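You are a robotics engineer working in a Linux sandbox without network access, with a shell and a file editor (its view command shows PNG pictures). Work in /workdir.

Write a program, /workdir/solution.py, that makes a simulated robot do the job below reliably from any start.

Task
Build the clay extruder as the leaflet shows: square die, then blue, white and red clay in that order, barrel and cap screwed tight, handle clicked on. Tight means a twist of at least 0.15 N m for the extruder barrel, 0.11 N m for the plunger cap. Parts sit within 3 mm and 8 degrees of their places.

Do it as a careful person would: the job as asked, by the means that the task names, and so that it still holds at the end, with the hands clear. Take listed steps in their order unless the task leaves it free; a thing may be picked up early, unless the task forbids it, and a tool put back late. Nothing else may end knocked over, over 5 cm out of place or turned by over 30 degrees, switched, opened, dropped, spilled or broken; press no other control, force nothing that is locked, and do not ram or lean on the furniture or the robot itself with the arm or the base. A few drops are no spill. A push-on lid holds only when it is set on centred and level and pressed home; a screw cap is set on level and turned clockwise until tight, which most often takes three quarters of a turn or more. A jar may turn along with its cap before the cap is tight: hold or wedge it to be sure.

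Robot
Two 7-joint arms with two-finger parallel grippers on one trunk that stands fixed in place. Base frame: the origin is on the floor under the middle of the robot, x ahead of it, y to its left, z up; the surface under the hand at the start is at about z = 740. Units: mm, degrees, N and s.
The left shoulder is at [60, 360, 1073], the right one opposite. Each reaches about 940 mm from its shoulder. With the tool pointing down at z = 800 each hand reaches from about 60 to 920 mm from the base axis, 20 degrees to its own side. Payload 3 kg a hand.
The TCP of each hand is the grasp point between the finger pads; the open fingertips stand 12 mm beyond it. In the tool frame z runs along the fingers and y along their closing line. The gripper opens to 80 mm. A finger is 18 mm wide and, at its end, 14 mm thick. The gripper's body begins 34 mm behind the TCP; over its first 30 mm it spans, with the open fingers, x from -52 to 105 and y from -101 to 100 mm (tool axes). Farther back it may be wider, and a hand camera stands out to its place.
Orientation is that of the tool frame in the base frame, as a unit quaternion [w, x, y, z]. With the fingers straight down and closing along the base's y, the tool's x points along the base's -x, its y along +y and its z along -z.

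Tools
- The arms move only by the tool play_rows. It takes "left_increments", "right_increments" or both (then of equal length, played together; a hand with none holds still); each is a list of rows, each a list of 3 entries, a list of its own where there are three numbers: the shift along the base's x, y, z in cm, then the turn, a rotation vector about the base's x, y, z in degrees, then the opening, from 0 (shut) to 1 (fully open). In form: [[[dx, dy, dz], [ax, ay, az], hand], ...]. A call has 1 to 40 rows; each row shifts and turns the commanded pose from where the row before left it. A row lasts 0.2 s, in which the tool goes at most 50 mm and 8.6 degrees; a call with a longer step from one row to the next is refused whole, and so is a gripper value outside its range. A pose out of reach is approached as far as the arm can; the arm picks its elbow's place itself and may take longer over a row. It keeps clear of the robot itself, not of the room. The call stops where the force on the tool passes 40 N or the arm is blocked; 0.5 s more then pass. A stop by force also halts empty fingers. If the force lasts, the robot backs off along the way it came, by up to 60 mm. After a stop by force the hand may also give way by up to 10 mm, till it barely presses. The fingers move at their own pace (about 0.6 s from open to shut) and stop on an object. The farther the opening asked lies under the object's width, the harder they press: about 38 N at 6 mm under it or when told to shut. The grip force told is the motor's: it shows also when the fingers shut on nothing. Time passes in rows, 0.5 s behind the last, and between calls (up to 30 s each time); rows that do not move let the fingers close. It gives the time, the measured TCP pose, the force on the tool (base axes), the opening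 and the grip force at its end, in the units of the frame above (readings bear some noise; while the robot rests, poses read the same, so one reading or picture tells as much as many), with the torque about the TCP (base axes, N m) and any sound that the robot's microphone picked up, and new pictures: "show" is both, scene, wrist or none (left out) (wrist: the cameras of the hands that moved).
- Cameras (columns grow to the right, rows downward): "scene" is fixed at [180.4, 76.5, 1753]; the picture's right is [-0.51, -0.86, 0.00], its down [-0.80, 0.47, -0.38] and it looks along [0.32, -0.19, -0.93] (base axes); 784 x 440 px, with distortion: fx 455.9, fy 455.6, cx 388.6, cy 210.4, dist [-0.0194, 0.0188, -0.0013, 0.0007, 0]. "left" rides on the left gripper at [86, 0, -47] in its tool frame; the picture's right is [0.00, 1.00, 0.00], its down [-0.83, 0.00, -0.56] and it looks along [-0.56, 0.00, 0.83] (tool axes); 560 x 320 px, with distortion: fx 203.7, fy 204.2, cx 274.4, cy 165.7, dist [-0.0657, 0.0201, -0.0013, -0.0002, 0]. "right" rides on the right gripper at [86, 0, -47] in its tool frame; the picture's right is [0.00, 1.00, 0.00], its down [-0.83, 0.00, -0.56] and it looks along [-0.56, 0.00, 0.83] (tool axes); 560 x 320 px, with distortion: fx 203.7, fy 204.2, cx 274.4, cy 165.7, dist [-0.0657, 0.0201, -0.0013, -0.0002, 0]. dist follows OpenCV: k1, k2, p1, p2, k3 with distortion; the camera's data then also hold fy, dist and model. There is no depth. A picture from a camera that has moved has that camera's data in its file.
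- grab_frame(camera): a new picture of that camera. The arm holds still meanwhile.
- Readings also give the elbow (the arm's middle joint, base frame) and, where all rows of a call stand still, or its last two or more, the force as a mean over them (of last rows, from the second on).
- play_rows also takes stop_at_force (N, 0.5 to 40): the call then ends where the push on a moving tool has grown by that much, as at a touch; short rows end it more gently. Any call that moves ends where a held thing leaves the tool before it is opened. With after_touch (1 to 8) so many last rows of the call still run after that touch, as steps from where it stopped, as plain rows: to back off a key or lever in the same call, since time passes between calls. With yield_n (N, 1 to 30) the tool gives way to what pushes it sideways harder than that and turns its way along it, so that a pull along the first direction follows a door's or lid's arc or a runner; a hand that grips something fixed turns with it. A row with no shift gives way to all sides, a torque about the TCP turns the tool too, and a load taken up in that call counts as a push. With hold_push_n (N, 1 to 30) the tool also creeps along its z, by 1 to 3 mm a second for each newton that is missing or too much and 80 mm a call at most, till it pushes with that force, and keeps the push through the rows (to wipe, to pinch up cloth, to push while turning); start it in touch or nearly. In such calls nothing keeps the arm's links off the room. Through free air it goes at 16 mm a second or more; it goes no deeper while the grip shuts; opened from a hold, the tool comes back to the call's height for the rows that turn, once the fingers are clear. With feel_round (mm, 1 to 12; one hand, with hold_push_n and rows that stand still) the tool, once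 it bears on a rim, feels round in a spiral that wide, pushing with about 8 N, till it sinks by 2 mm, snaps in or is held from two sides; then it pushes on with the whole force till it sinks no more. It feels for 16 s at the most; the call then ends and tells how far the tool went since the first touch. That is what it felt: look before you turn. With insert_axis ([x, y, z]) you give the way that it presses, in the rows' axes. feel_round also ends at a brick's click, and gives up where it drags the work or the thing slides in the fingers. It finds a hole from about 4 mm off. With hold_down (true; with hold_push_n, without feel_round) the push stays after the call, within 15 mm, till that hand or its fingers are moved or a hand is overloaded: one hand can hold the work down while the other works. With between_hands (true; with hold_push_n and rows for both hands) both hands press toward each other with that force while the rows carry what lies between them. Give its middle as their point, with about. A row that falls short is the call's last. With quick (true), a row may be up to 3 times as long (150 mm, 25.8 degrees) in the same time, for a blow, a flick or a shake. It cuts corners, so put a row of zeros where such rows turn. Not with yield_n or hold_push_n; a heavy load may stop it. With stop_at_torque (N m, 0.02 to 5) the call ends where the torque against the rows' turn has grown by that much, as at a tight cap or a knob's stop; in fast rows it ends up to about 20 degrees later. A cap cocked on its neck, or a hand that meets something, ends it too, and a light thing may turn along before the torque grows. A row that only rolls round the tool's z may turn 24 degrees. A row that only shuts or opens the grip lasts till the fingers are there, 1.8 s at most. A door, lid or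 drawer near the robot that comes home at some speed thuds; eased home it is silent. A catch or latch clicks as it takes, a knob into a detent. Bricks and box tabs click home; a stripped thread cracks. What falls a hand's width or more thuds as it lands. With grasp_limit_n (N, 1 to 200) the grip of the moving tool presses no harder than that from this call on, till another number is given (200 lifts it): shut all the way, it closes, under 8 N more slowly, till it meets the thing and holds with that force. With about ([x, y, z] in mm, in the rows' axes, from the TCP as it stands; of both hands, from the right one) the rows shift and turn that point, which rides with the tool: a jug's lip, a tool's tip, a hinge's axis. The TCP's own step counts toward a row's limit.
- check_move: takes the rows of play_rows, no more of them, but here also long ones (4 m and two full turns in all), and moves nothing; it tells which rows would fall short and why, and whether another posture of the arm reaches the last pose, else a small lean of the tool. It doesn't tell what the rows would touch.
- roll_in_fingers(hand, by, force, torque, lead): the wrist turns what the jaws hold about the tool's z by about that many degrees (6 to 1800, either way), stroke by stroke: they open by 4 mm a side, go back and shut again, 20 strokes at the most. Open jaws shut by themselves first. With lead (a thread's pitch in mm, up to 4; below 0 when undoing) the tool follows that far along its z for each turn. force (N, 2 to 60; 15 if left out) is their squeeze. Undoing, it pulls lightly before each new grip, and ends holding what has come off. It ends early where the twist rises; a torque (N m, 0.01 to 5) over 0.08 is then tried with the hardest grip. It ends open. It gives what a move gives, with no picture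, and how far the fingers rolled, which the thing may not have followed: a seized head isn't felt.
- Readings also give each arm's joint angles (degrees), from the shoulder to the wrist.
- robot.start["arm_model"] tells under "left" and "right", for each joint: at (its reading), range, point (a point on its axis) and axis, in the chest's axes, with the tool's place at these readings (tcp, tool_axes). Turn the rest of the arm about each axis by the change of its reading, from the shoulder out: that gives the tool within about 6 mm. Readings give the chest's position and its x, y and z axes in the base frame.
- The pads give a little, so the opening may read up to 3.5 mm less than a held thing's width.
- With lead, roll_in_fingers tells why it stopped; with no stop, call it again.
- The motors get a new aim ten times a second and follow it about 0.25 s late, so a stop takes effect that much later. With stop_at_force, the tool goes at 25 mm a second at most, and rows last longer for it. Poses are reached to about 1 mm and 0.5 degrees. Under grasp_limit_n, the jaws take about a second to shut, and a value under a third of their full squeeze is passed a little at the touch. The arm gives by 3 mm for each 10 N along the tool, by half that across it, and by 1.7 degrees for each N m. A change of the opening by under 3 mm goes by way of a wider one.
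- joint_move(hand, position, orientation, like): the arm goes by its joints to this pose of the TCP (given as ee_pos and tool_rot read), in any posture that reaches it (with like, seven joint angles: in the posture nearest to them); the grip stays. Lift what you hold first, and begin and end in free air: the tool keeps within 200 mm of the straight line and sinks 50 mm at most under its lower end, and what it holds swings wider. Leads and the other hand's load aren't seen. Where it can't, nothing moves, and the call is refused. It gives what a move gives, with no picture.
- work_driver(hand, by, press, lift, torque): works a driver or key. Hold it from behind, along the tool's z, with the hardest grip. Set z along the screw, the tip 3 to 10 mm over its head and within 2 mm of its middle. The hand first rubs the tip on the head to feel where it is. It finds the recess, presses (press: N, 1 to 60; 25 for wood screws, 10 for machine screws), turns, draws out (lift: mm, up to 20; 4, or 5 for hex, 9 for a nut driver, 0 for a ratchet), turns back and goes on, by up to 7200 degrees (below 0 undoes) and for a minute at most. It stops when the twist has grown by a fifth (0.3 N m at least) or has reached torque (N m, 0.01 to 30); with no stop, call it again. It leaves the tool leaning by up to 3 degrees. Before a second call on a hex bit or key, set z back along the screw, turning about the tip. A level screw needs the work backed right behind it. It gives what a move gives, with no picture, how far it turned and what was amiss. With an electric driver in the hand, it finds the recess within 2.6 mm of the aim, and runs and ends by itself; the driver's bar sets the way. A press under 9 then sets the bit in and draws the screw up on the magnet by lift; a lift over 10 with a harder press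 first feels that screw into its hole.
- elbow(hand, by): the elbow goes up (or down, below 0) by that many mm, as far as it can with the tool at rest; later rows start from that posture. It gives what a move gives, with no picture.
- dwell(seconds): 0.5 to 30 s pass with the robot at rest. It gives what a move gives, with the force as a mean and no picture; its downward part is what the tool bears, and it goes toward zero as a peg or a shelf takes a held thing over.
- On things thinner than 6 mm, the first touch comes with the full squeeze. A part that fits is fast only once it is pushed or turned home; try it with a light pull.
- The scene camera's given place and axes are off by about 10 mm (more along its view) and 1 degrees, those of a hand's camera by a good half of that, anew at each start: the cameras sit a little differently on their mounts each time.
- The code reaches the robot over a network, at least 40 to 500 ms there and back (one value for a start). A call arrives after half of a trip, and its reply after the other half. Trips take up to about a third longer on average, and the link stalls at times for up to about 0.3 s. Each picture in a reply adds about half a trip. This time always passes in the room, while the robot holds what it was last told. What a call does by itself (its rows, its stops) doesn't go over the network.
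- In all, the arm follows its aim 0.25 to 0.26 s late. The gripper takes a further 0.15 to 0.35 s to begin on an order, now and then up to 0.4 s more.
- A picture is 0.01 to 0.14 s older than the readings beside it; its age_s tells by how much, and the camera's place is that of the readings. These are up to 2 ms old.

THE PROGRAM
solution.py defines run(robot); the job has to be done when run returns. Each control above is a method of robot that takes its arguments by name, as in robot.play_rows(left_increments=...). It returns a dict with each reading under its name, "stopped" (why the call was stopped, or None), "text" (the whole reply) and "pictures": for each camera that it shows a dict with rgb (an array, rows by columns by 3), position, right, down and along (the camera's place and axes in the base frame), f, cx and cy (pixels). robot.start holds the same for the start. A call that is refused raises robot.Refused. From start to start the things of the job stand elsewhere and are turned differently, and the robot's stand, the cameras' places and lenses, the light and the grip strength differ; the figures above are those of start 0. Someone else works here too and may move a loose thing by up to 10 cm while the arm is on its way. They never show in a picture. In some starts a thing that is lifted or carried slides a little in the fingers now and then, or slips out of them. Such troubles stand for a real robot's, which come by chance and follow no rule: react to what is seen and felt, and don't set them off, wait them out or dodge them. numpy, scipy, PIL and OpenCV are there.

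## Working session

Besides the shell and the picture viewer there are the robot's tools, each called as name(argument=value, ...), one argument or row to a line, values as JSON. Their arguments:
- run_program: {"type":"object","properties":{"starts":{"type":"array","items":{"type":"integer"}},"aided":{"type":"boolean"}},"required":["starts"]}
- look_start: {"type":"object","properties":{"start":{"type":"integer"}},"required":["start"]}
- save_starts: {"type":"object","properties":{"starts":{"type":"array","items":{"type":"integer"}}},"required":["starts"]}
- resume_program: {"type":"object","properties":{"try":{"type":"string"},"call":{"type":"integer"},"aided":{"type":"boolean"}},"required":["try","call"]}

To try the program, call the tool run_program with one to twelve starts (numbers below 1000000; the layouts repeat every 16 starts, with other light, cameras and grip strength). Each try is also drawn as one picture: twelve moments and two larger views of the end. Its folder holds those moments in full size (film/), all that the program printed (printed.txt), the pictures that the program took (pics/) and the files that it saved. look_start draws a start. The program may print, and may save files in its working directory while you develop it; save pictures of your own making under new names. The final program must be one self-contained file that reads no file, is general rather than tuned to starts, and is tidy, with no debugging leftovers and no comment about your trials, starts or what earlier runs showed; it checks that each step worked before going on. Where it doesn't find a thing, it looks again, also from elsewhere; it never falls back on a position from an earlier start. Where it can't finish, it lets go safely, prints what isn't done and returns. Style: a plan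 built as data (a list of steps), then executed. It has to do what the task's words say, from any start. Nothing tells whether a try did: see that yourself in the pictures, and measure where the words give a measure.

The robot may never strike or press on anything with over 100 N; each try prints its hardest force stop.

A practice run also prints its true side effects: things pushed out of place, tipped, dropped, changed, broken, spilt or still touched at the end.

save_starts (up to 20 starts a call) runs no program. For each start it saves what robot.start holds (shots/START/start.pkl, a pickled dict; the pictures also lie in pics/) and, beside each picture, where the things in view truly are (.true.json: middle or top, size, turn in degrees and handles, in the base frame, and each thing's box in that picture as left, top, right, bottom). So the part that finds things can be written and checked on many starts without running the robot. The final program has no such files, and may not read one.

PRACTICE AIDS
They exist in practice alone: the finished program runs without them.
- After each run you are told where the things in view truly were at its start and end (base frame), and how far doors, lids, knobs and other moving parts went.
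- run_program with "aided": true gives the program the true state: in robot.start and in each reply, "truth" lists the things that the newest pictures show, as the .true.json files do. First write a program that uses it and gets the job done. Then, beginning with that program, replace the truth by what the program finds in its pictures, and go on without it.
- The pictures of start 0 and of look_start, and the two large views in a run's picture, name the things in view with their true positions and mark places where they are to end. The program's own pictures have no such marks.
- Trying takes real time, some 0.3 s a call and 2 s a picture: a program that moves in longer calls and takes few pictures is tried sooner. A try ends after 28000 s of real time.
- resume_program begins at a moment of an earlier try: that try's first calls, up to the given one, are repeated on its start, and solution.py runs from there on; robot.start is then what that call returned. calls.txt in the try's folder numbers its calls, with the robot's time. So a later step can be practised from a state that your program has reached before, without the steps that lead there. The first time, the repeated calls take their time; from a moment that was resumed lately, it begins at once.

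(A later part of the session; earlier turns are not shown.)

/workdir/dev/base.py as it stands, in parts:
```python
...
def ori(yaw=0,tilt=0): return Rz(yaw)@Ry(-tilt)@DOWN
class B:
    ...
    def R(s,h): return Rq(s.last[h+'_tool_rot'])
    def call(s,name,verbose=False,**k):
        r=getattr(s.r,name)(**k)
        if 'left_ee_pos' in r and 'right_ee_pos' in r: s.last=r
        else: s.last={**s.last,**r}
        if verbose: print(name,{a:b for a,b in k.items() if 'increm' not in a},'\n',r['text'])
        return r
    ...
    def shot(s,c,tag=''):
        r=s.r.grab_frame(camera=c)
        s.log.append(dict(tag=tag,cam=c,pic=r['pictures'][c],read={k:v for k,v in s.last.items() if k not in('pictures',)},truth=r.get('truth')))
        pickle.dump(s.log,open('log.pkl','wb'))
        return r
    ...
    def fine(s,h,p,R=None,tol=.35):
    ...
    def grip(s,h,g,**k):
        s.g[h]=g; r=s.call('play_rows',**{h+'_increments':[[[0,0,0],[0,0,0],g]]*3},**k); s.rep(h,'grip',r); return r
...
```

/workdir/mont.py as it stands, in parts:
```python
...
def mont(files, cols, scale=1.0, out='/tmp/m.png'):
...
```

```bash
cd /workdir; d=$(ls -d runs/* | tail -1); cat $d/out.txt
```

```text
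rod
(-50, [-0.01, 0.01, 0.0, -0.02], '', [-41.0, -17.0])
(-70, [0.05, 0.02, 0.0, -0.01], '', [-41.0, -36.0])
(-80, [0.0, 0.01, 0.03, -0.03], '', [-41.0, -46.0])
(-90, [0.07, 0.06, 0.07, 0.05], '', [-41.0, -56.0])
(-100, [0.13, 0.06, 0.08, 0.05], '', [-41.0, -66.0])
(-110, [0.19, 0.08, 0.08, 0.09], '', [-42.0, -73.0])
(-120, [0.12, 0.06, 0.09, 0.09], '', [-42.0, -79.0])
(-130, [0.03, 0.0, 0.0, -0.03], '', [-43.0, -79.0])
(-135, [0.02, 0.03, -0.02, -0.04], '', [-43.0, -79.0])
(-135, [-0.05, -0.02, -0.03, -0.07], '', [-43.0, -79.0])
(['t: 481.9', 'stops so far: 9, the hardest at 60 N', 'fingers rolled: 200.0', 'strokes: 4'], [-43.0, -80.0])
collar
(-5, [0.25, 0.14, 0.12, 0.08], '', [-44.0, -81.0])
(-10, [0.17, 0.13, 0.09, 0.12], '', [-44.0, -82.0])
(-20, [0.08, 0.1, 0.04, 0.02], '', [-45.0, -82.0])
(-30, [0.24, 0.14, 0.14, 0.1], '', [-45.0, -83.0])
(-40, [0.14, 0.14, 0.09, 0.1], '', [-46.0, -83.0])
(-50, [0.28, 0.19, 0.13, 0.1], '', [-46.0, -84.0])
(-60, [0.16, 0.09, 0.12, 0.08], '', [-46.0, -84.0])
(-70, [0.18, 0.11, 0.11, 0.11], '', [-47.0, -84.0])
(['t: 560.9', 'stops so far: 9, the hardest at 60 N', 'fingers rolled: 200.0', 'strokes: 2'], [-47.0, -84.0])
```

```bash
cd /workdir
cat > dev/e10.py <<'E'
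def run(robot):
    b=B(robot); h='right'; C=np.array([560,-79.8])
    def yaw():
        r=b.shot(h); return [t['yaw'] for t in r['truth'] if t['name'] in('plunger cap','extruder barrel')]
    def turn(a,n,**k):
        R0=b.R(h)
        r=b.call('play_rows',**{h+'_increments':[[[0,0,0],[0,0,a/n],0]]*n},**k)
        T=[r[h+'_ft_torque'][2]]+[b.call('dwell',seconds=.5)[h+'_ft_torque'][2] for _ in range(2)]
        open('out.txt','a').write(str((a,k,round(float(Rot.from_matrix(b.R(h)@R0.T).as_rotvec(degrees=True)[2]),1),T,r.get('heard',''),(r['stopped'] or '')[:14],yaw()))+'\n')
    b.grip(h,0); turn(40,10); 
    for t in (.06,.08,.11,.14,.17,.2,.25,.3,.4,.5):
        turn(-30,30,stop_at_torque=t); b.grip(h,.6); 
        if t in(.11,.2,.3): b.fine(h,[562,-79,895],ori(20,-45))
        b.grip(h,0)
    b.grip(h,.6); b.fine(h,[562,-79,895],ori(10,-45)); b.grip(h,0)
    for i in range(4): turn(-8,8)
    b.grip(h,.6);b.grip(h,0)
    for i in range(8): turn(5,5)
E
cat dev/base.py dev/e10.py > solution.py
```

```text
(no output)
```

resume_program(
  try="009_start0",
  call=272,
  aided=true,
)

```text
start 0: the program ran to its end; ended at 644 s after 130 calls; force stops 0; side effects: extruder cap is still touched; picture: runs/011_start0/film.png
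truly, at the start (base frame, mm): square die middle [506.0, 205.0, 761.0], turned -90.0 degrees; clay slug middle [552.0, 22.0, 750.0], turned -46.0 degrees; clay slug middle [671.0, -256.0, 750.0], turned -151.0 degrees; clay slug middle [395.0, -43.0, 750.0], turned -132.0 degrees; extruder barrel middle [586.0, 119.0, 802.0], turned -90.0 degrees; plunger cap middle [612.0, -238.0, 781.0], turned -78.0 degrees; tee handle middle [416.0, -228.0, 750.0], turned -84.0 degrees; small tile middle [525.0, -300.0, 743.0], turned -90.0 degrees; die board middle [546.0, 149.0, 755.0], turned -90.0 degrees; triangle die middle [506.0, 148.0, 761.0], turned -90.0 degrees; round die middle [506.0, 91.0, 761.0], turned -90.0 degrees; leaf rod middle [525.0, 288.0, 763.0], turned -103.0 degrees; leaf rod middle [600.0, 347.0, 763.0], turned -91.0 degrees; leaf rod middle [525.0, 347.0, 763.0], turned -80.0 degrees; filler rod middle [605.0, 406.0, 763.0], turned -90.0 degrees; filler rod middle [525.0, 406.0, 763.0], turned -97.0 degrees
truly, at the end (base frame, mm): clay slug middle [554.0, 20.0, 750.0], turned -43.0 degrees; extruder barrel middle [560.0, -80.0, 840.0], turned -54.0 degrees; plunger cap middle [560.0, -80.0, 925.0], turned -53.0 degrees; tee handle middle [416.0, -228.0, 750.0], turned -84.0 degrees; round die middle [506.0, 92.0, 761.0], turned -90.0 degrees; triangle die middle [506.0, 149.0, 761.0], turned -90.0 degrees; small tile middle [525.0, -300.0, 743.0], turned -90.0 degrees; die board middle [546.0, 149.0, 755.0], turned -90.0 degrees; leaf rod middle [525.0, 347.0, 763.0], turned -80.0 degrees; leaf rod middle [525.0, 288.0, 763.0], turned -103.0 degrees; filler rod middle [525.0, 406.0, 763.0], turned -97.0 degrees; leaf rod middle [600.0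, 347.0, 763.0], turned -91.0 degrees; filler rod middle [605.0, 406.0, 763.0], turned -90.0 degrees; clay work tile middle [565.0, 405.0, 743.0], turned -90.0 degrees; leaflet middle [885.0, -185.0, 873.0], turned -86.0 degrees
.1 37.6 None {'t': 530.2, 'stops so far': '9, the hardest at 60 N'}
grip [561.8 -79.6 895. ] [-0.384, -0.021, 0.923, -0.009] F [0.4, -0.4, 0.2] T [0.01, -0.02, 0.0] w 48.2 0.1 None {'t': 538.4, 'stops so far': '9, the hardest at 60 N'}
fine 3 [ 0.2 -0.2  0. ]
grip [562.  -79.1 895.3] [-0.377, -0.163, 0.909, -0.068] F [1.0, 0.0, -0.3] T [-0.03, -0.01, -0.01] w 35.2 37.4 None {'t': 544.1, 'stops so far': '9, the hardest at 60 N'}
grip [562.  -79.2 895.3] [-0.378, -0.16, 0.91, -0.066] F [-0.4, 0.1, 0.2] T [-0.02, 0.01, -0.03] w 48.1 0.1 None {'t': 549.7, 'stops so far': '9, the hardest at 60 N'}
grip [562.  -79.2 895.3] [-0.378, -0.16, 0.91, -0.066] F [0.0, 0.3, -0.3] T [-0.01, -0.01, 0.0] w 34.9 37.8 None {'t': 551.5, 'stops so far': '9, the hardest at 60 N'}
grip [562.1 -79.2 895.3] [-0.378, -0.15, 0.911, -0.062] F [-0.5, 0.3, -0.2] T [0.01, -0.02, 0.01] w 48.2 0.1 None {'t': 557.2, 'stops so far': '9, the hardest at 60 N'}
fine 6 [ 0.2 -0.3 -0.1]
grip [562.1 -78.9 894.9] [-0.378, -0.16, 0.909, -0.067] F [-0.9, 1.9, 0.0] T [0.03, -0.02, -0.01] w 35.4 38.1 None {'t': 565.4, 'stops so far': '9, the hardest at 60 N'}
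grip [562.1 -79.  895. ] [-0.378, -0.149, 0.911, -0.062] F [-0.3, 0.8, -0.4] T [-0.01, 0.01, -0.01] w 47.9 0.0 None {'t': 571.1, 'stops so far': '9, the hardest at 60 N'}
grip [562.1 -79.  894.9] [-0.378, -0.149, 0.912, -0.062] F [0.1, -0.2, -0.7] T [0.01, 0.0, 0.0] w 35.0 37.8 None {'t': 572.6, 'stops so far': '9, the hardest at 60 N'}
grip [562.1 -79.1 895. ] [-0.379, -0.133, 0.914, -0.055] F [0.1, -0.2, 0.2] T [-0.03, 0.02, 0.01] w 47.8 0.0 None {'t': 578.7, 'stops so far': '9, the hardest at 60 N'}
grip [562.1 -79.  895. ] [-0.379, -0.133, 0.914, -0.055] F [0.0, -0.3, 0.2] T [0.0, 0.02, 0.02] w 34.8 38.4 None {'t': 580.4, 'stops so far': '9, the hardest at 60 N'}
grip [562.1 -79.1 895. ] [-0.379, -0.133, 0.914, -0.055] F [0.2, 0.1, -0.2] T [-0.01, 0.01, 0.0] w 48.2 0.0 None {'t': 582.0, 'stops so far': '9, the hardest at 60 N'}
fine 1 [-0.3  0.1 -0.4]
grip [561.9 -79.3 894.7] [-0.382, -0.08, 0.92, -0.034] F [-0.2, 0.0, 0.2] T [0.0, -0.01, 0.0] w 35.4 37.9 None {'t': 584.6, 'stops so far': '9, the hardest at 60 N'}
grip [562.  -79.2 895.1] [-0.376, 0.175, 0.907, 0.073] F [-0.1, -0.2, 0.2] T [0.05, 0.0, -0.03] w 48.1 0.1 None {'t': 606.8, 'stops so far': '9, the hardest at 60 N'}
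grip [561.6 -80.4 895. ] [-0.377, 0.174, 0.907, 0.072] F [-1.7, -2.9, 0.6] T [-0.03, 0.03, 0.0] w 35.4 38.2 None {'t': 608.5, 'stops so far': '9, the hardest at 60 N'}
```

```bash
cd /workdir; d=$(ls -d runs/* | tail -1); cat $d/out.txt
```

```text
(40, {}, 39.8, [0.01, -0.01, 0.0], '', '', [-41.0, -30.0])
(-30, {'stop_at_torque': 0.06}, -23.1, [-0.01, 0.0, 0.0], '', 'stopped in row', [-41.0, -54.0])
(-30, {'stop_at_torque': 0.08}, -5.7, [-0.05, -0.04, -0.02], '', 'stopped in row', [-41.0, -59.0])
(-30, {'stop_at_torque': 0.11}, -3.2, [-0.08, -0.05, -0.06], '', 'stopped in row', [-41.0, -62.0])
(-30, {'stop_at_torque': 0.14}, -4.3, [-0.14, -0.09, -0.06], '', 'stopped in row', [-41.0, -67.0])
(-30, {'stop_at_torque': 0.17}, -3.3, [-0.12, -0.09, -0.03], '', 'stopped in row', [-41.0, -70.0])
(-30, {'stop_at_torque': 0.2}, -10.1, [-0.07, -0.07, -0.01], '', 'stopped in row', [-42.0, -80.0])
(-30, {'stop_at_torque': 0.25}, -0.4, [-0.07, -0.05, -0.04], '', 'stopped in row', [-43.0, -80.0])
(-30, {'stop_at_torque': 0.3}, -1.2, [0.01, -0.03, 0.02], '', 'stopped in row', [-44.0, -82.0])
(-30, {'stop_at_torque': 0.4}, -1.4, [-0.06, -0.09, -0.07], '', 'stopped in row', [-46.0, -83.0])
(-30, {'stop_at_torque': 0.5}, -2.0, [0.02, 0.0, 0.01], '', 'stopped in row', [-47.0, -85.0])
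(-8, {}, -7.8, [0.5, 0.37, 0.27], '', '', [-51.0, -89.0])
(-8, {}, -7.8, [0.41, 0.25, 0.25], '', '', [-52.0, -90.0])
(-8, {}, -7.9, [0.61, 0.4, 0.32], '', '', [-53.0, -91.0])
(-8, {}, -7.7, [0.63, 0.48, 0.32], '', '', [-55.0, -93.0])
(5, {}, 4.4, [-0.16, -0.1, -0.08], '', '', [-55.0, -88.0])
(5, {}, 5.4, [-0.15, -0.12, -0.08], '', '', [-55.0, -83.0])
(5, {}, 4.7, [-0.09, -0.09, -0.07], '', '', [-55.0, -78.0])
(5, {}, 5.0, [-0.09, -0.08, -0.06], '', '', [-54.0, -73.0])
(5, {}, 5.3, [-0.01, 0.0, -0.06], '', '', [-54.0, -68.0])
(5, {}, 4.8, [0.01, 0.0, -0.01], '', '', [-54.0, -63.0])
(5, {}, 4.9, [-0.03, 0.07, 0.04], '', '', [-54.0, -58.0])
(5, {}, 5.1, [-0.01, -0.03, -0.04], '', '', [-54.0, -53.0])
```

```bash
cd /workdir; ls; ls dev runs
```

```text
dev
mont.py
pics
runs
shots
solution.py
start0
dev:
base.py
e1.py
e10.py
e2.py
e3.py
e4.py
e5.py
e6.py
e7.py
e8.py
e9.py
m1.py
m2.py
m3.py
m4.py
m5.py

runs:
002_start0
003_start0
004_start0
005_start0
006_start0
007_start0
007_start1
007_start2
007_start3
007_start4
007_start5
007_start6
007_start7
008_start0
009_start0
010_start0
011_start0
```

```bash
cd /workdir; cat dev/base.py; cat dev/m4.py; cat mont.py
```

```text
import numpy as np, cv2, pickle, time
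from scipy.spatial.transform import Rotation as Rot
def Rq(q): return Rot.from_quat([q[1],q[2],q[3],q[0]]).as_matrix()
def Rz(a): return Rot.from_euler('z',a,degrees=True).as_matrix()
def Ry(a): return Rot.from_euler('y',a,degrees=True).as_matrix()
DOWN=np.diag([-1.,1,-1])
def ori(yaw=0,tilt=0): return Rz(yaw)@Ry(-tilt)@DOWN
class B:
    def __init__(s,robot):
        s.r=robot; s.last=robot.start; s.g={h:min(1,s.last[h+'_grip_width']/79.8) for h in('left','right')}; s.log=[]
    def p(s,h): return np.array(s.last[h+'_ee_pos'],float)
    def R(s,h): return Rq(s.last[h+'_tool_rot'])
    def call(s,name,verbose=False,**k):
        r=getattr(s.r,name)(**k)
        if 'left_ee_pos' in r and 'right_ee_pos' in r: s.last=r
        else: s.last={**s.last,**r}
        if verbose: print(name,{a:b for a,b in k.items() if 'increm' not in a},'\n',r['text'])
        return r
    def move(s,h,p=None,R=None,g=None,step=40,n=None,verbose=False,extra=0,**k):
        p=s.p(h) if p is None else np.array(p,float); R=s.R(h) if R is None else R
        if g is not None: s.g[h]=g
        d=p-s.p(h); w=Rot.from_matrix(R@s.R(h).T).as_rotvec(degrees=True)
        n=n or int(max(1,np.ceil(np.linalg.norm(d)/step),np.ceil(np.linalg.norm(w)/8)))
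        rows=[[list(d/n/10),list(w/n),s.g[h]]]*n+[[[0,0,0],[0,0,0],s.g[h]]]*extra
        r=s.call('play_rows',verbose,**{h+'_increments':rows},**k)
        print('move',h,np.round(p,1),'got',s.p(h),'err',np.round(s.p(h)-p,1),np.round(Rot.from_matrix(s.R(h)@R.T).as_rotvec(degrees=True),2),'F',r[h+'_force'],'w',r[h+'_grip_width'],'t',r['t'],r['stopped'])
        return r
    def shot(s,c,tag=''):
        r=s.r.grab_frame(camera=c)
        s.log.append(dict(tag=tag,cam=c,pic=r['pictures'][c],read={k:v for k,v in s.last.items() if k not in('pictures',)},truth=r.get('truth')))
        pickle.dump(s.log,open('log.pkl','wb'))
        return r
    def view(s,h,target,dist,yaw,tilt,tag=''):
        R=ori(yaw,tilt); al=R@np.array([-.5616,0,.8274])
        p=np.array(target)-al*dist-R@np.array([86,0,-47.])
        s.move(h,p,R); return s.shot(h,tag)
    def fine(s,h,p,R=None,tol=.35):
        R=s.R(h) if R is None else R
        for i in range(7):
            d=np.array(p)-s.p(h)
            if i and np.hypot(*d[:2])<tol and abs(d[2])<.7: break
            w=Rot.from_matrix(R@s.R(h).T).as_rotvec(degrees=True)
            n=int(max(1,np.ceil(np.linalg.norm(d)/15),np.ceil(np.linalg.norm(w)/8)))
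            s.call('play_rows',**{h+'_increments':[[list(d/n/10*(.8 if i else 1)),list(w/n*(.8 if i else 1)),s.g[h]]]*n})
        print('fine',i,np.round(s.p(h)-p,1))
    def rep(s,h,tag,r):
        print(tag,s.p(h),r[h+'_tool_rot'],'F',r[h+'_force'],'T',r[h+'_ft_torque'],'w',r[h+'_grip_width'],r[h+'_gripper_force'],r['stopped'],{k:v for k,v in r.items() if not k.startswith(('left','right','chest','text','truth','pictures','stopped'))})
    def grip(s,h,g,**k):
        s.g[h]=g; r=s.call('play_rows',**{h+'_increments':[[[0,0,0],[0,0,0],g]]*3},**k); s.rep(h,'grip',r); return r
    def rel(s,h,d,n=1,w=(0,0,0),**k):
        r=s.call('play_rows',**{h+'_increments':[[list(np.array(d)/10/n),list(np.array(w)/n),s.g[h]]]*n},**k); s.rep(h,f'rel {d} {w} {k}',r); return r
    def tr(s,c,name,tag=''):
        r=s.shot(c,tag or name)
        print('  TRUTH',[(t['name'],t['centre'],t['yaw'],t['tilt']) for t in r['truth'] if name in t['name']])
import pickle,cv2,numpy as np,sys
from scipy.optimize import least_squares
from scipy.ndimage import map_coordinates
sys.path.insert(0,'.')
from mont import mont
L=[l for f in ('runs/002_start0','runs/003_start0') for l in pickle.load(open(f+'/log.pkl','rb')) if l['tag'].startswith('stand')]
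def proj(pic,P,c):
    R=np.array([pic['right'],pic['down'],pic['along']])
    X=(np.atleast_2d(P)-pic['position'])@R.T
    X=(X-c[:3])@cv2.Rodrigues(np.radians(c[3:6]))[0]
    x,y=X[:,0]/X[:,2],X[:,1]/X[:,2];k1,k2,p1,p2,k3=pic['dist'];r=x*x+y*y;s=1+k1*r+k2*r*r
    return np.c_[pic['f']*(1+c[6]/100)*(x*s+2*p1*x*y+p2*(r+2*x*x))+pic['cx']+c[7],pic['fy']*(1+c[6]/100)*(y*s+p1*(r+2*y*y)+2*p2*x*y)+pic['cy']+c[8]]
labs=[cv2.GaussianBlur(cv2.cvtColor(l['pic']['rgb'].astype('f4')/255,cv2.COLOR_RGB2Lab),(0,0),.6) for l in L]
names='x y yaw z0 off hx hy th zr ro ri zl rh rl'.split()
def model(x,i,eye):
    X,Y,yaw,z0,off,hx,hy,th,zr,ro,ri,zl,rh,rl=x
    P=[];T=[];K=[]
    c,s=np.cos(np.radians(yaw)),np.sin(np.radians(yaw));R=np.array([[c,-s,0],[s,c,0],[0,0,1]]);O=np.array([X,Y,0])
    e=(eye-O)@R
    for n,h,w in (((1,0),hx,hy),((-1,0),hx,hy),((0,1),hy,hx),((0,-1),hy,hx)):
        n=np.array([*n,0.]);t=np.array([-n[1],n[0],0])
        near=(e-[5,0,0])@n>50
        for k in np.linspace(-.9,.9,20):
            P.append(np.array([off,0,z0 if near else z0+th])+n*h+t*k*w);T.append(t);K.append(0 if near else 1)
    for k,(r,z) in enumerate(((ro,zr),(ri,zr),(rh,zl),(rl,zl))):
        for a in np.radians(np.arange(0,360,10)):
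            P.append([r*np.cos(a),r*np.sin(a),z]);T.append([-np.sin(a),np.cos(a),0]);K.append(2+k)
    return np.array(P)@R.T+O,np.array(T)@R.T,np.array(K)
x=np.array([558.8,-80,0,740,5,50,50,6,790.7,17.5,13.5,775,7.5,13]);c=np.array([0.37,0.25,-0.22,-0.09,0.53,-0.15,0,0,0])
eye=[l['pic']['position'] for l in L]
for it,rad in enumerate((4,3,2,1.5,1.5)):
    M=[]
    for i,l in enumerate(L):
        P,T,K=model(x,i,eye[i]);u=proj(l['pic'],P,c);t=proj(l['pic'],P+.1*T,c)-u;t/=np.linalg.norm(t,axis=1)[:,None]
        n=np.c_[-t[:,1],t[:,0]]; 
        out=proj(l['pic'],P+.1*np.c_[T[:,1],-T[:,0],T[:,2]],c)-u; n*=np.sign((n*out).sum(1))[:,None]
        s=np.arange(-rad-.5,rad+.51,.25);q=u[:,None]+s[None,:,None]*n[:,None]
        pr=np.stack([map_coordinates(labs[i][...,k],[q[...,1],q[...,0]],order=3,mode='nearest') for k in range(3)],-1)
        g=(pr[:,4:]-pr[:,:-4]);s=s[2:-2]
        G=np.where((K<2)[:,None],g[...,0]+g[...,2],g[...,0]*np.where((K==2)|(K==5),-1,1)[:,None])
        j=G.argmax(1);ok=(j>0)&(j<len(s)-1)&(G.max(1)>4)&(u>4).all(1)&(u<[556,316]).all(1)
        top=np.hypot(*(eye[i][:2]-x[:2]))<.3*(eye[i][2]-x[8]); ok&=(K<4)|top
        j=j.clip(1,len(s)-2);a,b,d=(G[np.arange(len(j)),j+k] for k in(-1,0,1));ds=s[j]+.25*.5*(a-d)/(a-2*b+d-1e-9)
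        M.append((ok,u+n*ds[:,None],n))
    def f(v):
        r=[]
        for i,l in enumerate(L):
            ok,m,n=M[i];r.append(((proj(l['pic'],model(v[9:],i,eye[i])[0],v[:9])-m)*n).sum(1)[ok])
        return np.r_[np.concatenate(r),v[6:9]*float(sys.argv[1])]
    s=least_squares(f,np.r_[c,x],loss='cauchy',f_scale=.4);c,x=s.x[:9],s.x[9:]
print(c.round(2),dict(zip(names,x.round(2).tolist())),np.median(abs(s.fun))*1.48)
print('sd',np.sqrt(np.diag(np.linalg.inv(s.jac.T@s.jac))).round(2)*.3)
for i,l in enumerate(L):
    ok,m,n=M[i]
    def g(v): return ((proj(l['pic'],model(x,i,eye[i])[0]+[v[0],v[1],v[2]],c)-m)*n).sum(1)[ok]
    t=least_squares(g,[0,0,0.],loss='cauchy',f_scale=.4);print(i,t.x.round(2),ok.sum(),round(np.median(abs(t.fun))*1.48,2))
import sys, cv2, numpy as np
def mont(files, cols, scale=1.0, out='/tmp/m.png'):
    ims=[cv2.imread(f) if isinstance(f,str) else f for f in files]
    ims=[cv2.resize(i,None,fx=scale,fy=scale,interpolation=cv2.INTER_CUBIC) for i in ims]
    h=max(i.shape[0] for i in ims); w=max(i.shape[1] for i in ims)
    rows=(len(ims)+cols-1)//cols
    M=np.zeros((rows*h,cols*w,3),np.uint8)
    for k,i in enumerate(ims):
        r,c=divmod(k,cols); M[r*h:r*h+i.shape[0],c*w:c*w+i.shape[1]]=i
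    cv2.imwrite(out,M)
if __name__=='__main__':
    mont(sys.argv[4:],int(sys.argv[2]),float(sys.argv[3]),sys.argv[1])
```

```bash
cd /workdir; cat > /tmp/v.py <<'E'
import pickle,cv2,sys,numpy as np
sys.path.insert(0,'/workdir')
from mont import mont
L=pickle.load(open(sys.argv[1],'rb'))
print([(l['tag'],l['cam']) for l in L])
mont([l['pic']['rgb'][...,::-1].copy() for l in L][int(sys.argv[2]):int(sys.argv[3])],3,1.0,'/tmp/m.png')
E
python3 /tmp/v.py runs/007_start1/log.pkl 0 9; python3 - <<'E'
import json,glob
for s in range(16):
    T={}
    for f in glob.glob(f'/workdir/shots/{s}/**/*.true.json',recursive=True)+glob.glob(f'/workdir/pics/*{s}*true.json'):
        j=json.load(open(f))
        if s==0: print(f,str(j)[:600])
E
ls shots/1 shots/1/* pics | head -30
```

```text
[('survey', 'right'), ('survey', 'right'), ('survey', 'right'), ('survey', 'right'), ('survey', 'right'), ('survey', 'right'), ('survey', 'left'), ('survey', 'left'), ('survey', 'left')]
/workdir/shots/0/pics/000_scene.true.json {'time_s': 0.0, 'things': [{'name': 'square die', 'centre': [506.0, 205.0, 761.0], 'size': [26.0, 26.0, 6.0], 'yaw': -90.0, 'tilt': 0, 'foot_top_z': [758.0, 764.0], 'box': [250, 281, 262, 293]}, {'name': 'clay slug', 'centre': [552.0, 22.0, 750.0], 'size': [19.0, 19.0, 20.0], 'yaw': -46.0, 'tilt': 0, 'foot_top_z': [740.0, 760.0], 'box': [317, 226, 326, 237]}, {'name': 'clay slug', 'centre': [671.0, -256.0, 750.0], 'size': [19.0, 19.0, 20.0], 'yaw': -151.0, 'tilt': 0, 'foot_top_z': [740.0, 760.0], 'box': [394, 136, 401, 146]}, {'name': 'clay slug', 'centre': [395.0, -43.0, 750.0], 'size': [19.0
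/workdir/shots/0/pics/000_right.true.json {'time_s': 0.0, 'things': [{'name': 'square die', 'centre': [506.0, 205.0, 761.0], 'size': [26.0, 26.0, 6.0], 'yaw': -90.0, 'tilt': 0, 'foot_top_z': [758.0, 764.0], 'box': [502, 113, 521, 126]}, {'name': 'clay slug', 'centre': [552.0, 22.0, 750.0], 'size': [19.0, 19.0, 20.0], 'yaw': -46.0, 'tilt': 0, 'foot_top_z': [740.0, 760.0], 'box': [403, 132, 416, 144]}, {'name': 'clay slug', 'centre': [671.0, -256.0, 750.0], 'size': [19.0, 19.0, 20.0], 'yaw': -151.0, 'tilt': 0, 'foot_top_z': [740.0, 760.0], 'box': [272, 178, 280, 189]}, {'name': 'clay slug', 'centre': [395.0, -43.0, 750.0], 'size': [19.0
/workdir/shots/0/pics/000_left.true.json {'time_s': 0.0, 'things': [{'name': 'square die', 'centre': [506.0, 205.0, 761.0], 'size': [26.0, 26.0, 6.0], 'yaw': -90.0, 'tilt': 0, 'foot_top_z': [758.0, 764.0]}, {'name': 'clay slug', 'centre': [552.0, 22.0, 750.0], 'size': [19.0, 19.0, 20.0], 'yaw': -46.0, 'tilt': 0, 'foot_top_z': [740.0, 760.0], 'box': [174, -2, 193, 14]}, {'name': 'clay slug', 'centre': [671.0, -256.0, 750.0], 'size': [19.0, 19.0, 20.0], 'yaw': -151.0, 'tilt': 0, 'foot_top_z': [740.0, 760.0], 'box': [33, 85, 56, 99]}, {'name': 'clay slug', 'centre': [395.0, -43.0, 750.0], 'size': [19.0, 19.0, 20.0], 'yaw': -132.0, 'tilt
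shots/1/start.pkl

pics:

shots/1:
pics
start.pkl

shots/1/pics:
000_left.json
000_left.png
000_left.true.json
000_right.json
000_right.png
000_right.true.json
000_scene.json
000_scene.png
000_scene.true.json
```

View /tmp/m.png

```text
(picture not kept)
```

```bash
cd /workdir; python3 - <<'E'
import json,glob,pickle,numpy as np
for s in range(16):
    T={}
    for f in sorted(glob.glob(f'/workdir/shots/{s}/pics/*.true.json')):
        for t in json.load(open(f))['things']:
            T[(t['name'],tuple(t['centre']))]=t
    st=pickle.load(open(f'shots/{s}/start.pkl','rb'))
    print(s,'L',st['left_ee_pos'],'R',st['right_ee_pos'],'chest',st['chest position'])
    print('   ',' | '.join(f"{n[:10]} {int(c[0])},{int(c[1])},{int(c[2])} y{t['yaw']:.0f}"+(f" T{t['tilt']}" if t['tilt'] else '') for (n,c),t in T.items() if any(k in n for k in('die','slug','barrel','cap','handle','leaflet','board'))))
print(set(n for n,c in T))
print(st['arm_model']['right'])
E
```

```text
0 L [664.9, 151.0, 1062.4] R [454.9, -261.5, 1069.9] chest [-0.1, 0.1, 1073.1]
    square die 506,205,761 y-90 | clay slug 552,22,750 y-46 | clay slug 671,-256,750 y-151 | clay slug 395,-43,750 y-132 | extruder b 586,119,802 y-90 | plunger ca 612,-238,781 y-78 | tee handle 416,-228,750 y-84 | die board 546,149,755 y-90 | triangle d 506,148,761 y-90 | round die 506,91,761 y-90
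1 L [496.2, 168.8, 1088.3] R [572.7, -220.4, 1047.3] chest [0.0, 0.1, 1073.1]
    square die 571,251,761 y-89 | clay slug 553,-64,753 y-156 T23 | clay slug 717,-77,750 y-53 | clay slug 641,-130,750 y-26 | extruder b 653,166,802 y-89 | plunger ca 569,69,781 y-80 | tee handle 677,-283,750 y167 | triangle d 573,194,761 y-89 | round die 574,137,761 y-89 | die board 613,195,755 y-89
2 L [536.1, 136.9, 1004.6] R [472.2, -219.1, 1089.6] chest [-0.1, 0.0, 1073.1]
    square die 574,191,761 y-77 | clay slug 825,7,750 y45 | clay slug 896,-370,750 y-145 | clay slug 765,-186,750 y93 | extruder b 672,125,802 y-77 | plunger ca 825,-123,781 y5 | tee handle 702,-99,750 y-17 | triangle d 587,136,761 y-77 | round die 600,80,761 y-77 | die board 626,145,755 y-77
3 L [549.1, 249.6, 1065.8] R [638.0, -272.2, 1055.9] chest [-0.2, -0.1, 1073.0]
    square die 521,237,761 y-91 | clay slug 691,-20,750 y89 T90 | clay slug 628,-122,750 y104 | clay slug 674,-108,750 y56 | extruder b 600,149,802 y-91 | plunger ca 502,-99,781 y-97 | tee handle 664,-188,750 y54 | triangle d 520,180,761 y-91 | die board 560,179,755 y-91 | round die 520,123,761 y-91
4 L [539.0, 100.8, 1098.5] R [550.0, -413.7, 1031.1] chest [-0.2, -0.1, 1073.0]
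    square die 642,211,761 y-91 | clay slug 503,-187,750 y-69 | clay slug 446,-328,750 y-7 | clay slug 594,-9,750 y-10 | extruder b 720,123,802 y-91 | plunger ca 562,-62,781 y54 | tee handle 708,-456,750 y111 | round die 640,97,761 y-91 | triangle d 641,154,761 y-91 | die board 681,153,755 y-91
5 L [522.2, 181.2, 1016.7] R [601.2, -223.6, 1051.1] chest [-0.0, 0.1, 1073.1]
    square die 574,220,761 y-96 | clay slug 754,-46,750 y-73 | clay slug 728,-156,750 y-28 | clay slug 488,-331,750 y-32 | extruder b 644,124,802 y-96 | plunger ca 481,-55,781 y35 | tee handle 457,-263,750 y137 | triangle d 568,163,761 y-96 | round die 562,106,761 y-96 | die board 608,159,755 y-96
6 L [649.8, 258.2, 1042.1] R [509.6, -228.8, 1059.6] chest [0.0, -0.1, 1073.0]
    square die 643,189,761 y-79 | clay slug 479,-43,750 y1 | clay slug 614,-120,756 y98 | clay slug 486,-376,750 y150 | extruder b 738,119,802 y-79 | plunger ca 581,-15,781 y-91 | tee handle 767,-171,750 y103 | triangle d 654,133,761 y-79 | die board 693,141,755 y-79 | round die 665,77,761 y-79
7 L [639.6, 156.3, 1015.8] R [460.6, -259.9, 1044.2] chest [0.0, -0.1, 1073.1]
    square die 763,162,761 y-102 | clay slug 844,-220,750 y9 | clay slug 840,-290,750 y-153 | clay slug 811,-388,750 y142 | extruder b 824,61,802 y-102 | plunger ca 862,-70,781 y33 | tee handle 668,-70,750 y136 | triangle d 752,106,761 y-102 | round die 740,50,761 y-102 | die board 791,98,755 y-102
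8 L [565.0, 196.8, 1034.6] R [509.4, -270.7, 1035.5] chest [0.1, 0.0, 1072.8]
    square die 491,202,761 y-86 | clay slug 662,-210,750 y50 | clay slug 384,-205,750 y36 | clay slug 609,2,750 y25 | extruder b 577,120,802 y-86 | plunger ca 663,-73,781 y137 | tee handle 749,-274,750 y109 | triangle d 495,145,761 y-86 | die board 535,147,755 y-86 | round die 498,88,761 y-86
9 L [656.5, 184.2, 1035.3] R [548.2, -335.2, 1068.6] chest [-0.1, 0.1, 1073.0]
    square die 535,206,761 y-94 | clay slug 679,-303,750 y44 | clay slug 675,-185,750 y-10 | clay slug 478,-344,750 y91 T90 | extruder b 609,114,802 y-94 | plunger ca 529,-195,781 y82 | tee handle 368,-262,750 y96 | triangle d 532,149,761 y-94 | die board 571,147,755 y-94 | round die 528,92,761 y-94 | leaflet 873,-16,873 y-88
10 L [520.2, 201.9, 1067.2] R [522.5, -255.8, 1020.5] chest [-0.0, 0.1, 1072.9]
    square die 571,200,761 y-112 | clay slug 661,-418,750 y131 | clay slug 627,-278,750 y73 | clay slug 547,-204,756 y-53 | extruder b 612,89,802 y-112 | plunger ca 657,-170,781 y146 | tee handle 679,-295,750 y75 | triangle d 549,148,761 y-112 | round die 527,95,761 y-112 | die board 586,132,755 y-112
11 L [575.4, 199.2, 1015.5] R [620.8, -317.9, 1020.9] chest [-0.0, 0.0, 1073.0]
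    square die 675,109,761 y-91 | clay slug 767,-183,750 y96 | clay slug 502,-209,756 y1 | clay slug 551,-263,756 y-131 | extruder b 753,21,802 y-91 | plunger ca 681,-363,781 y17 | tee handle 760,-324,750 y-104 | triangle d 673,52,761 y-91
12 L [570.7, 218.6, 1015.9] R [583.3, -282.4, 1036.7] chest [0.1, 0.1, 1073.0]
    square die 456,210,761 y-91 | clay slug 474,-10,750 y99 | clay slug 585,28,750 y69 | clay slug 647,-27,750 y130 | extruder b 535,122,802 y-91 | plunger ca 340,-248,781 y89 | tee handle 620,-189,750 y34 | triangle d 455,153,761 y-91 | die board 495,153,755 y-91 | round die 454,97,761 y-91
13 L [490.2, 201.5, 1004.8] R [535.8, -280.4, 1013.6] chest [-0.2, -0.1, 1072.8]
    square die 608,197,761 y-91 | clay slug 506,-38,750 y-71 | clay slug 779,-172,750 y-132 | clay slug 692,-145,750 y128 | extruder b 686,108,802 y-91 | plunger ca 725,-92,781 y21 | tee handle 736,-292,750 y-30 | triangle d 607,140,761 y-91 | round die 606,83,761 y-91 | die board 647,139,755 y-91
14 L [619.9, 257.2, 1031.9] R [515.8, -320.7, 1086.6] chest [0.2, -0.0, 1073.0]
    square die 560,221,761 y-95 | clay slug 813,-39,750 y-21 | clay slug 718,-403,750 y-7 | clay slug 662,-126,750 y91 | extruder b 632,128,802 y-95 | plunger ca 808,-144,781 y153 | tee handle 813,-244,750 y73 | triangle d 555,164,761 y-95 | die board 595,161,755 y-95 | round die 550,108,761 y-95
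15 L [631.8, 180.8, 1063.1] R [518.2, -262.6, 1031.8] chest [0.0, -0.0, 1073.0]
    square die 416,197,761 y-97 | clay slug 461,-457,750 y-116 | clay slug 543,-199,750 y44 | clay slug 479,-287,756 y91 | extruder b 484,101,802 y-97 | plunger ca 434,-19,781 y109 | tee handle 606,-174,750 y84 | die board 449,135,755 y-97 | leaflet 810,-144,873 y-84 | triangle d 409,140,761 y-97
{'triangle die', 'plunger cap', 'extruder barrel', 'square die', 'die board', 'small tile', 'leaflet', 'clay slug', 'filler rod', 'tee handle', 'leaf rod'}
{'at': [6.84, -10.86, 5.06, 137.01, 1.18, 53.83, 11.12], 'range': [[-164.0, 164.0], [-99.0, 99.0], [-164.0, 164.0], [6.0, 174.0], [-164.0, 164.0], [-33.0, 179.0], [-209.0, 119.0]], 'point': [[60.0, -360.0, 0.0], [60.0, -360.0, 0.0], [0.9, -367.1, 310.3], [80.1, -350.3, 325.8], [431.7, -279.5, 165.7], [431.7, -279.5, 165.7], [518.1, -262.5, 58.7]], 'axis': [[0.0, 0.0, 1.0], [-0.119, 0.9929, 0.0], [-0.1872, -0.0224, 0.9821], [-0.2046, 0.9787, -0.0166], [0.7921, 0.1556, -0.5903], [-0.1927, 0.9813, 0.0], [0.0, 0.0, -1.0]], 'slides': [False, False, False, False, False, False, False], 'tcp': [518.1, -262.5, -41.3], 'tool_axes': [[-1.0, 0.0001, 0.0], [0.0001, 1.0, 0.0], [0.0, 0.0, -1.0]]}
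```

```bash
cd /workdir; python3 - <<'E'
import pickle,cv2,sys,numpy as np
from mont import mont
ims=[]
for s in range(8):
    L=pickle.load(open(f'runs/007_start{s}/log.pkl','rb'))
    ims+= [L[4]['pic']['rgb'][...,::-1].copy()]
ims.append(cv2.imread('shots/9/pics/000_right.png'))
mont(ims,3,1.0,'/tmp/m.png')
E
```

```text
(no output)
```

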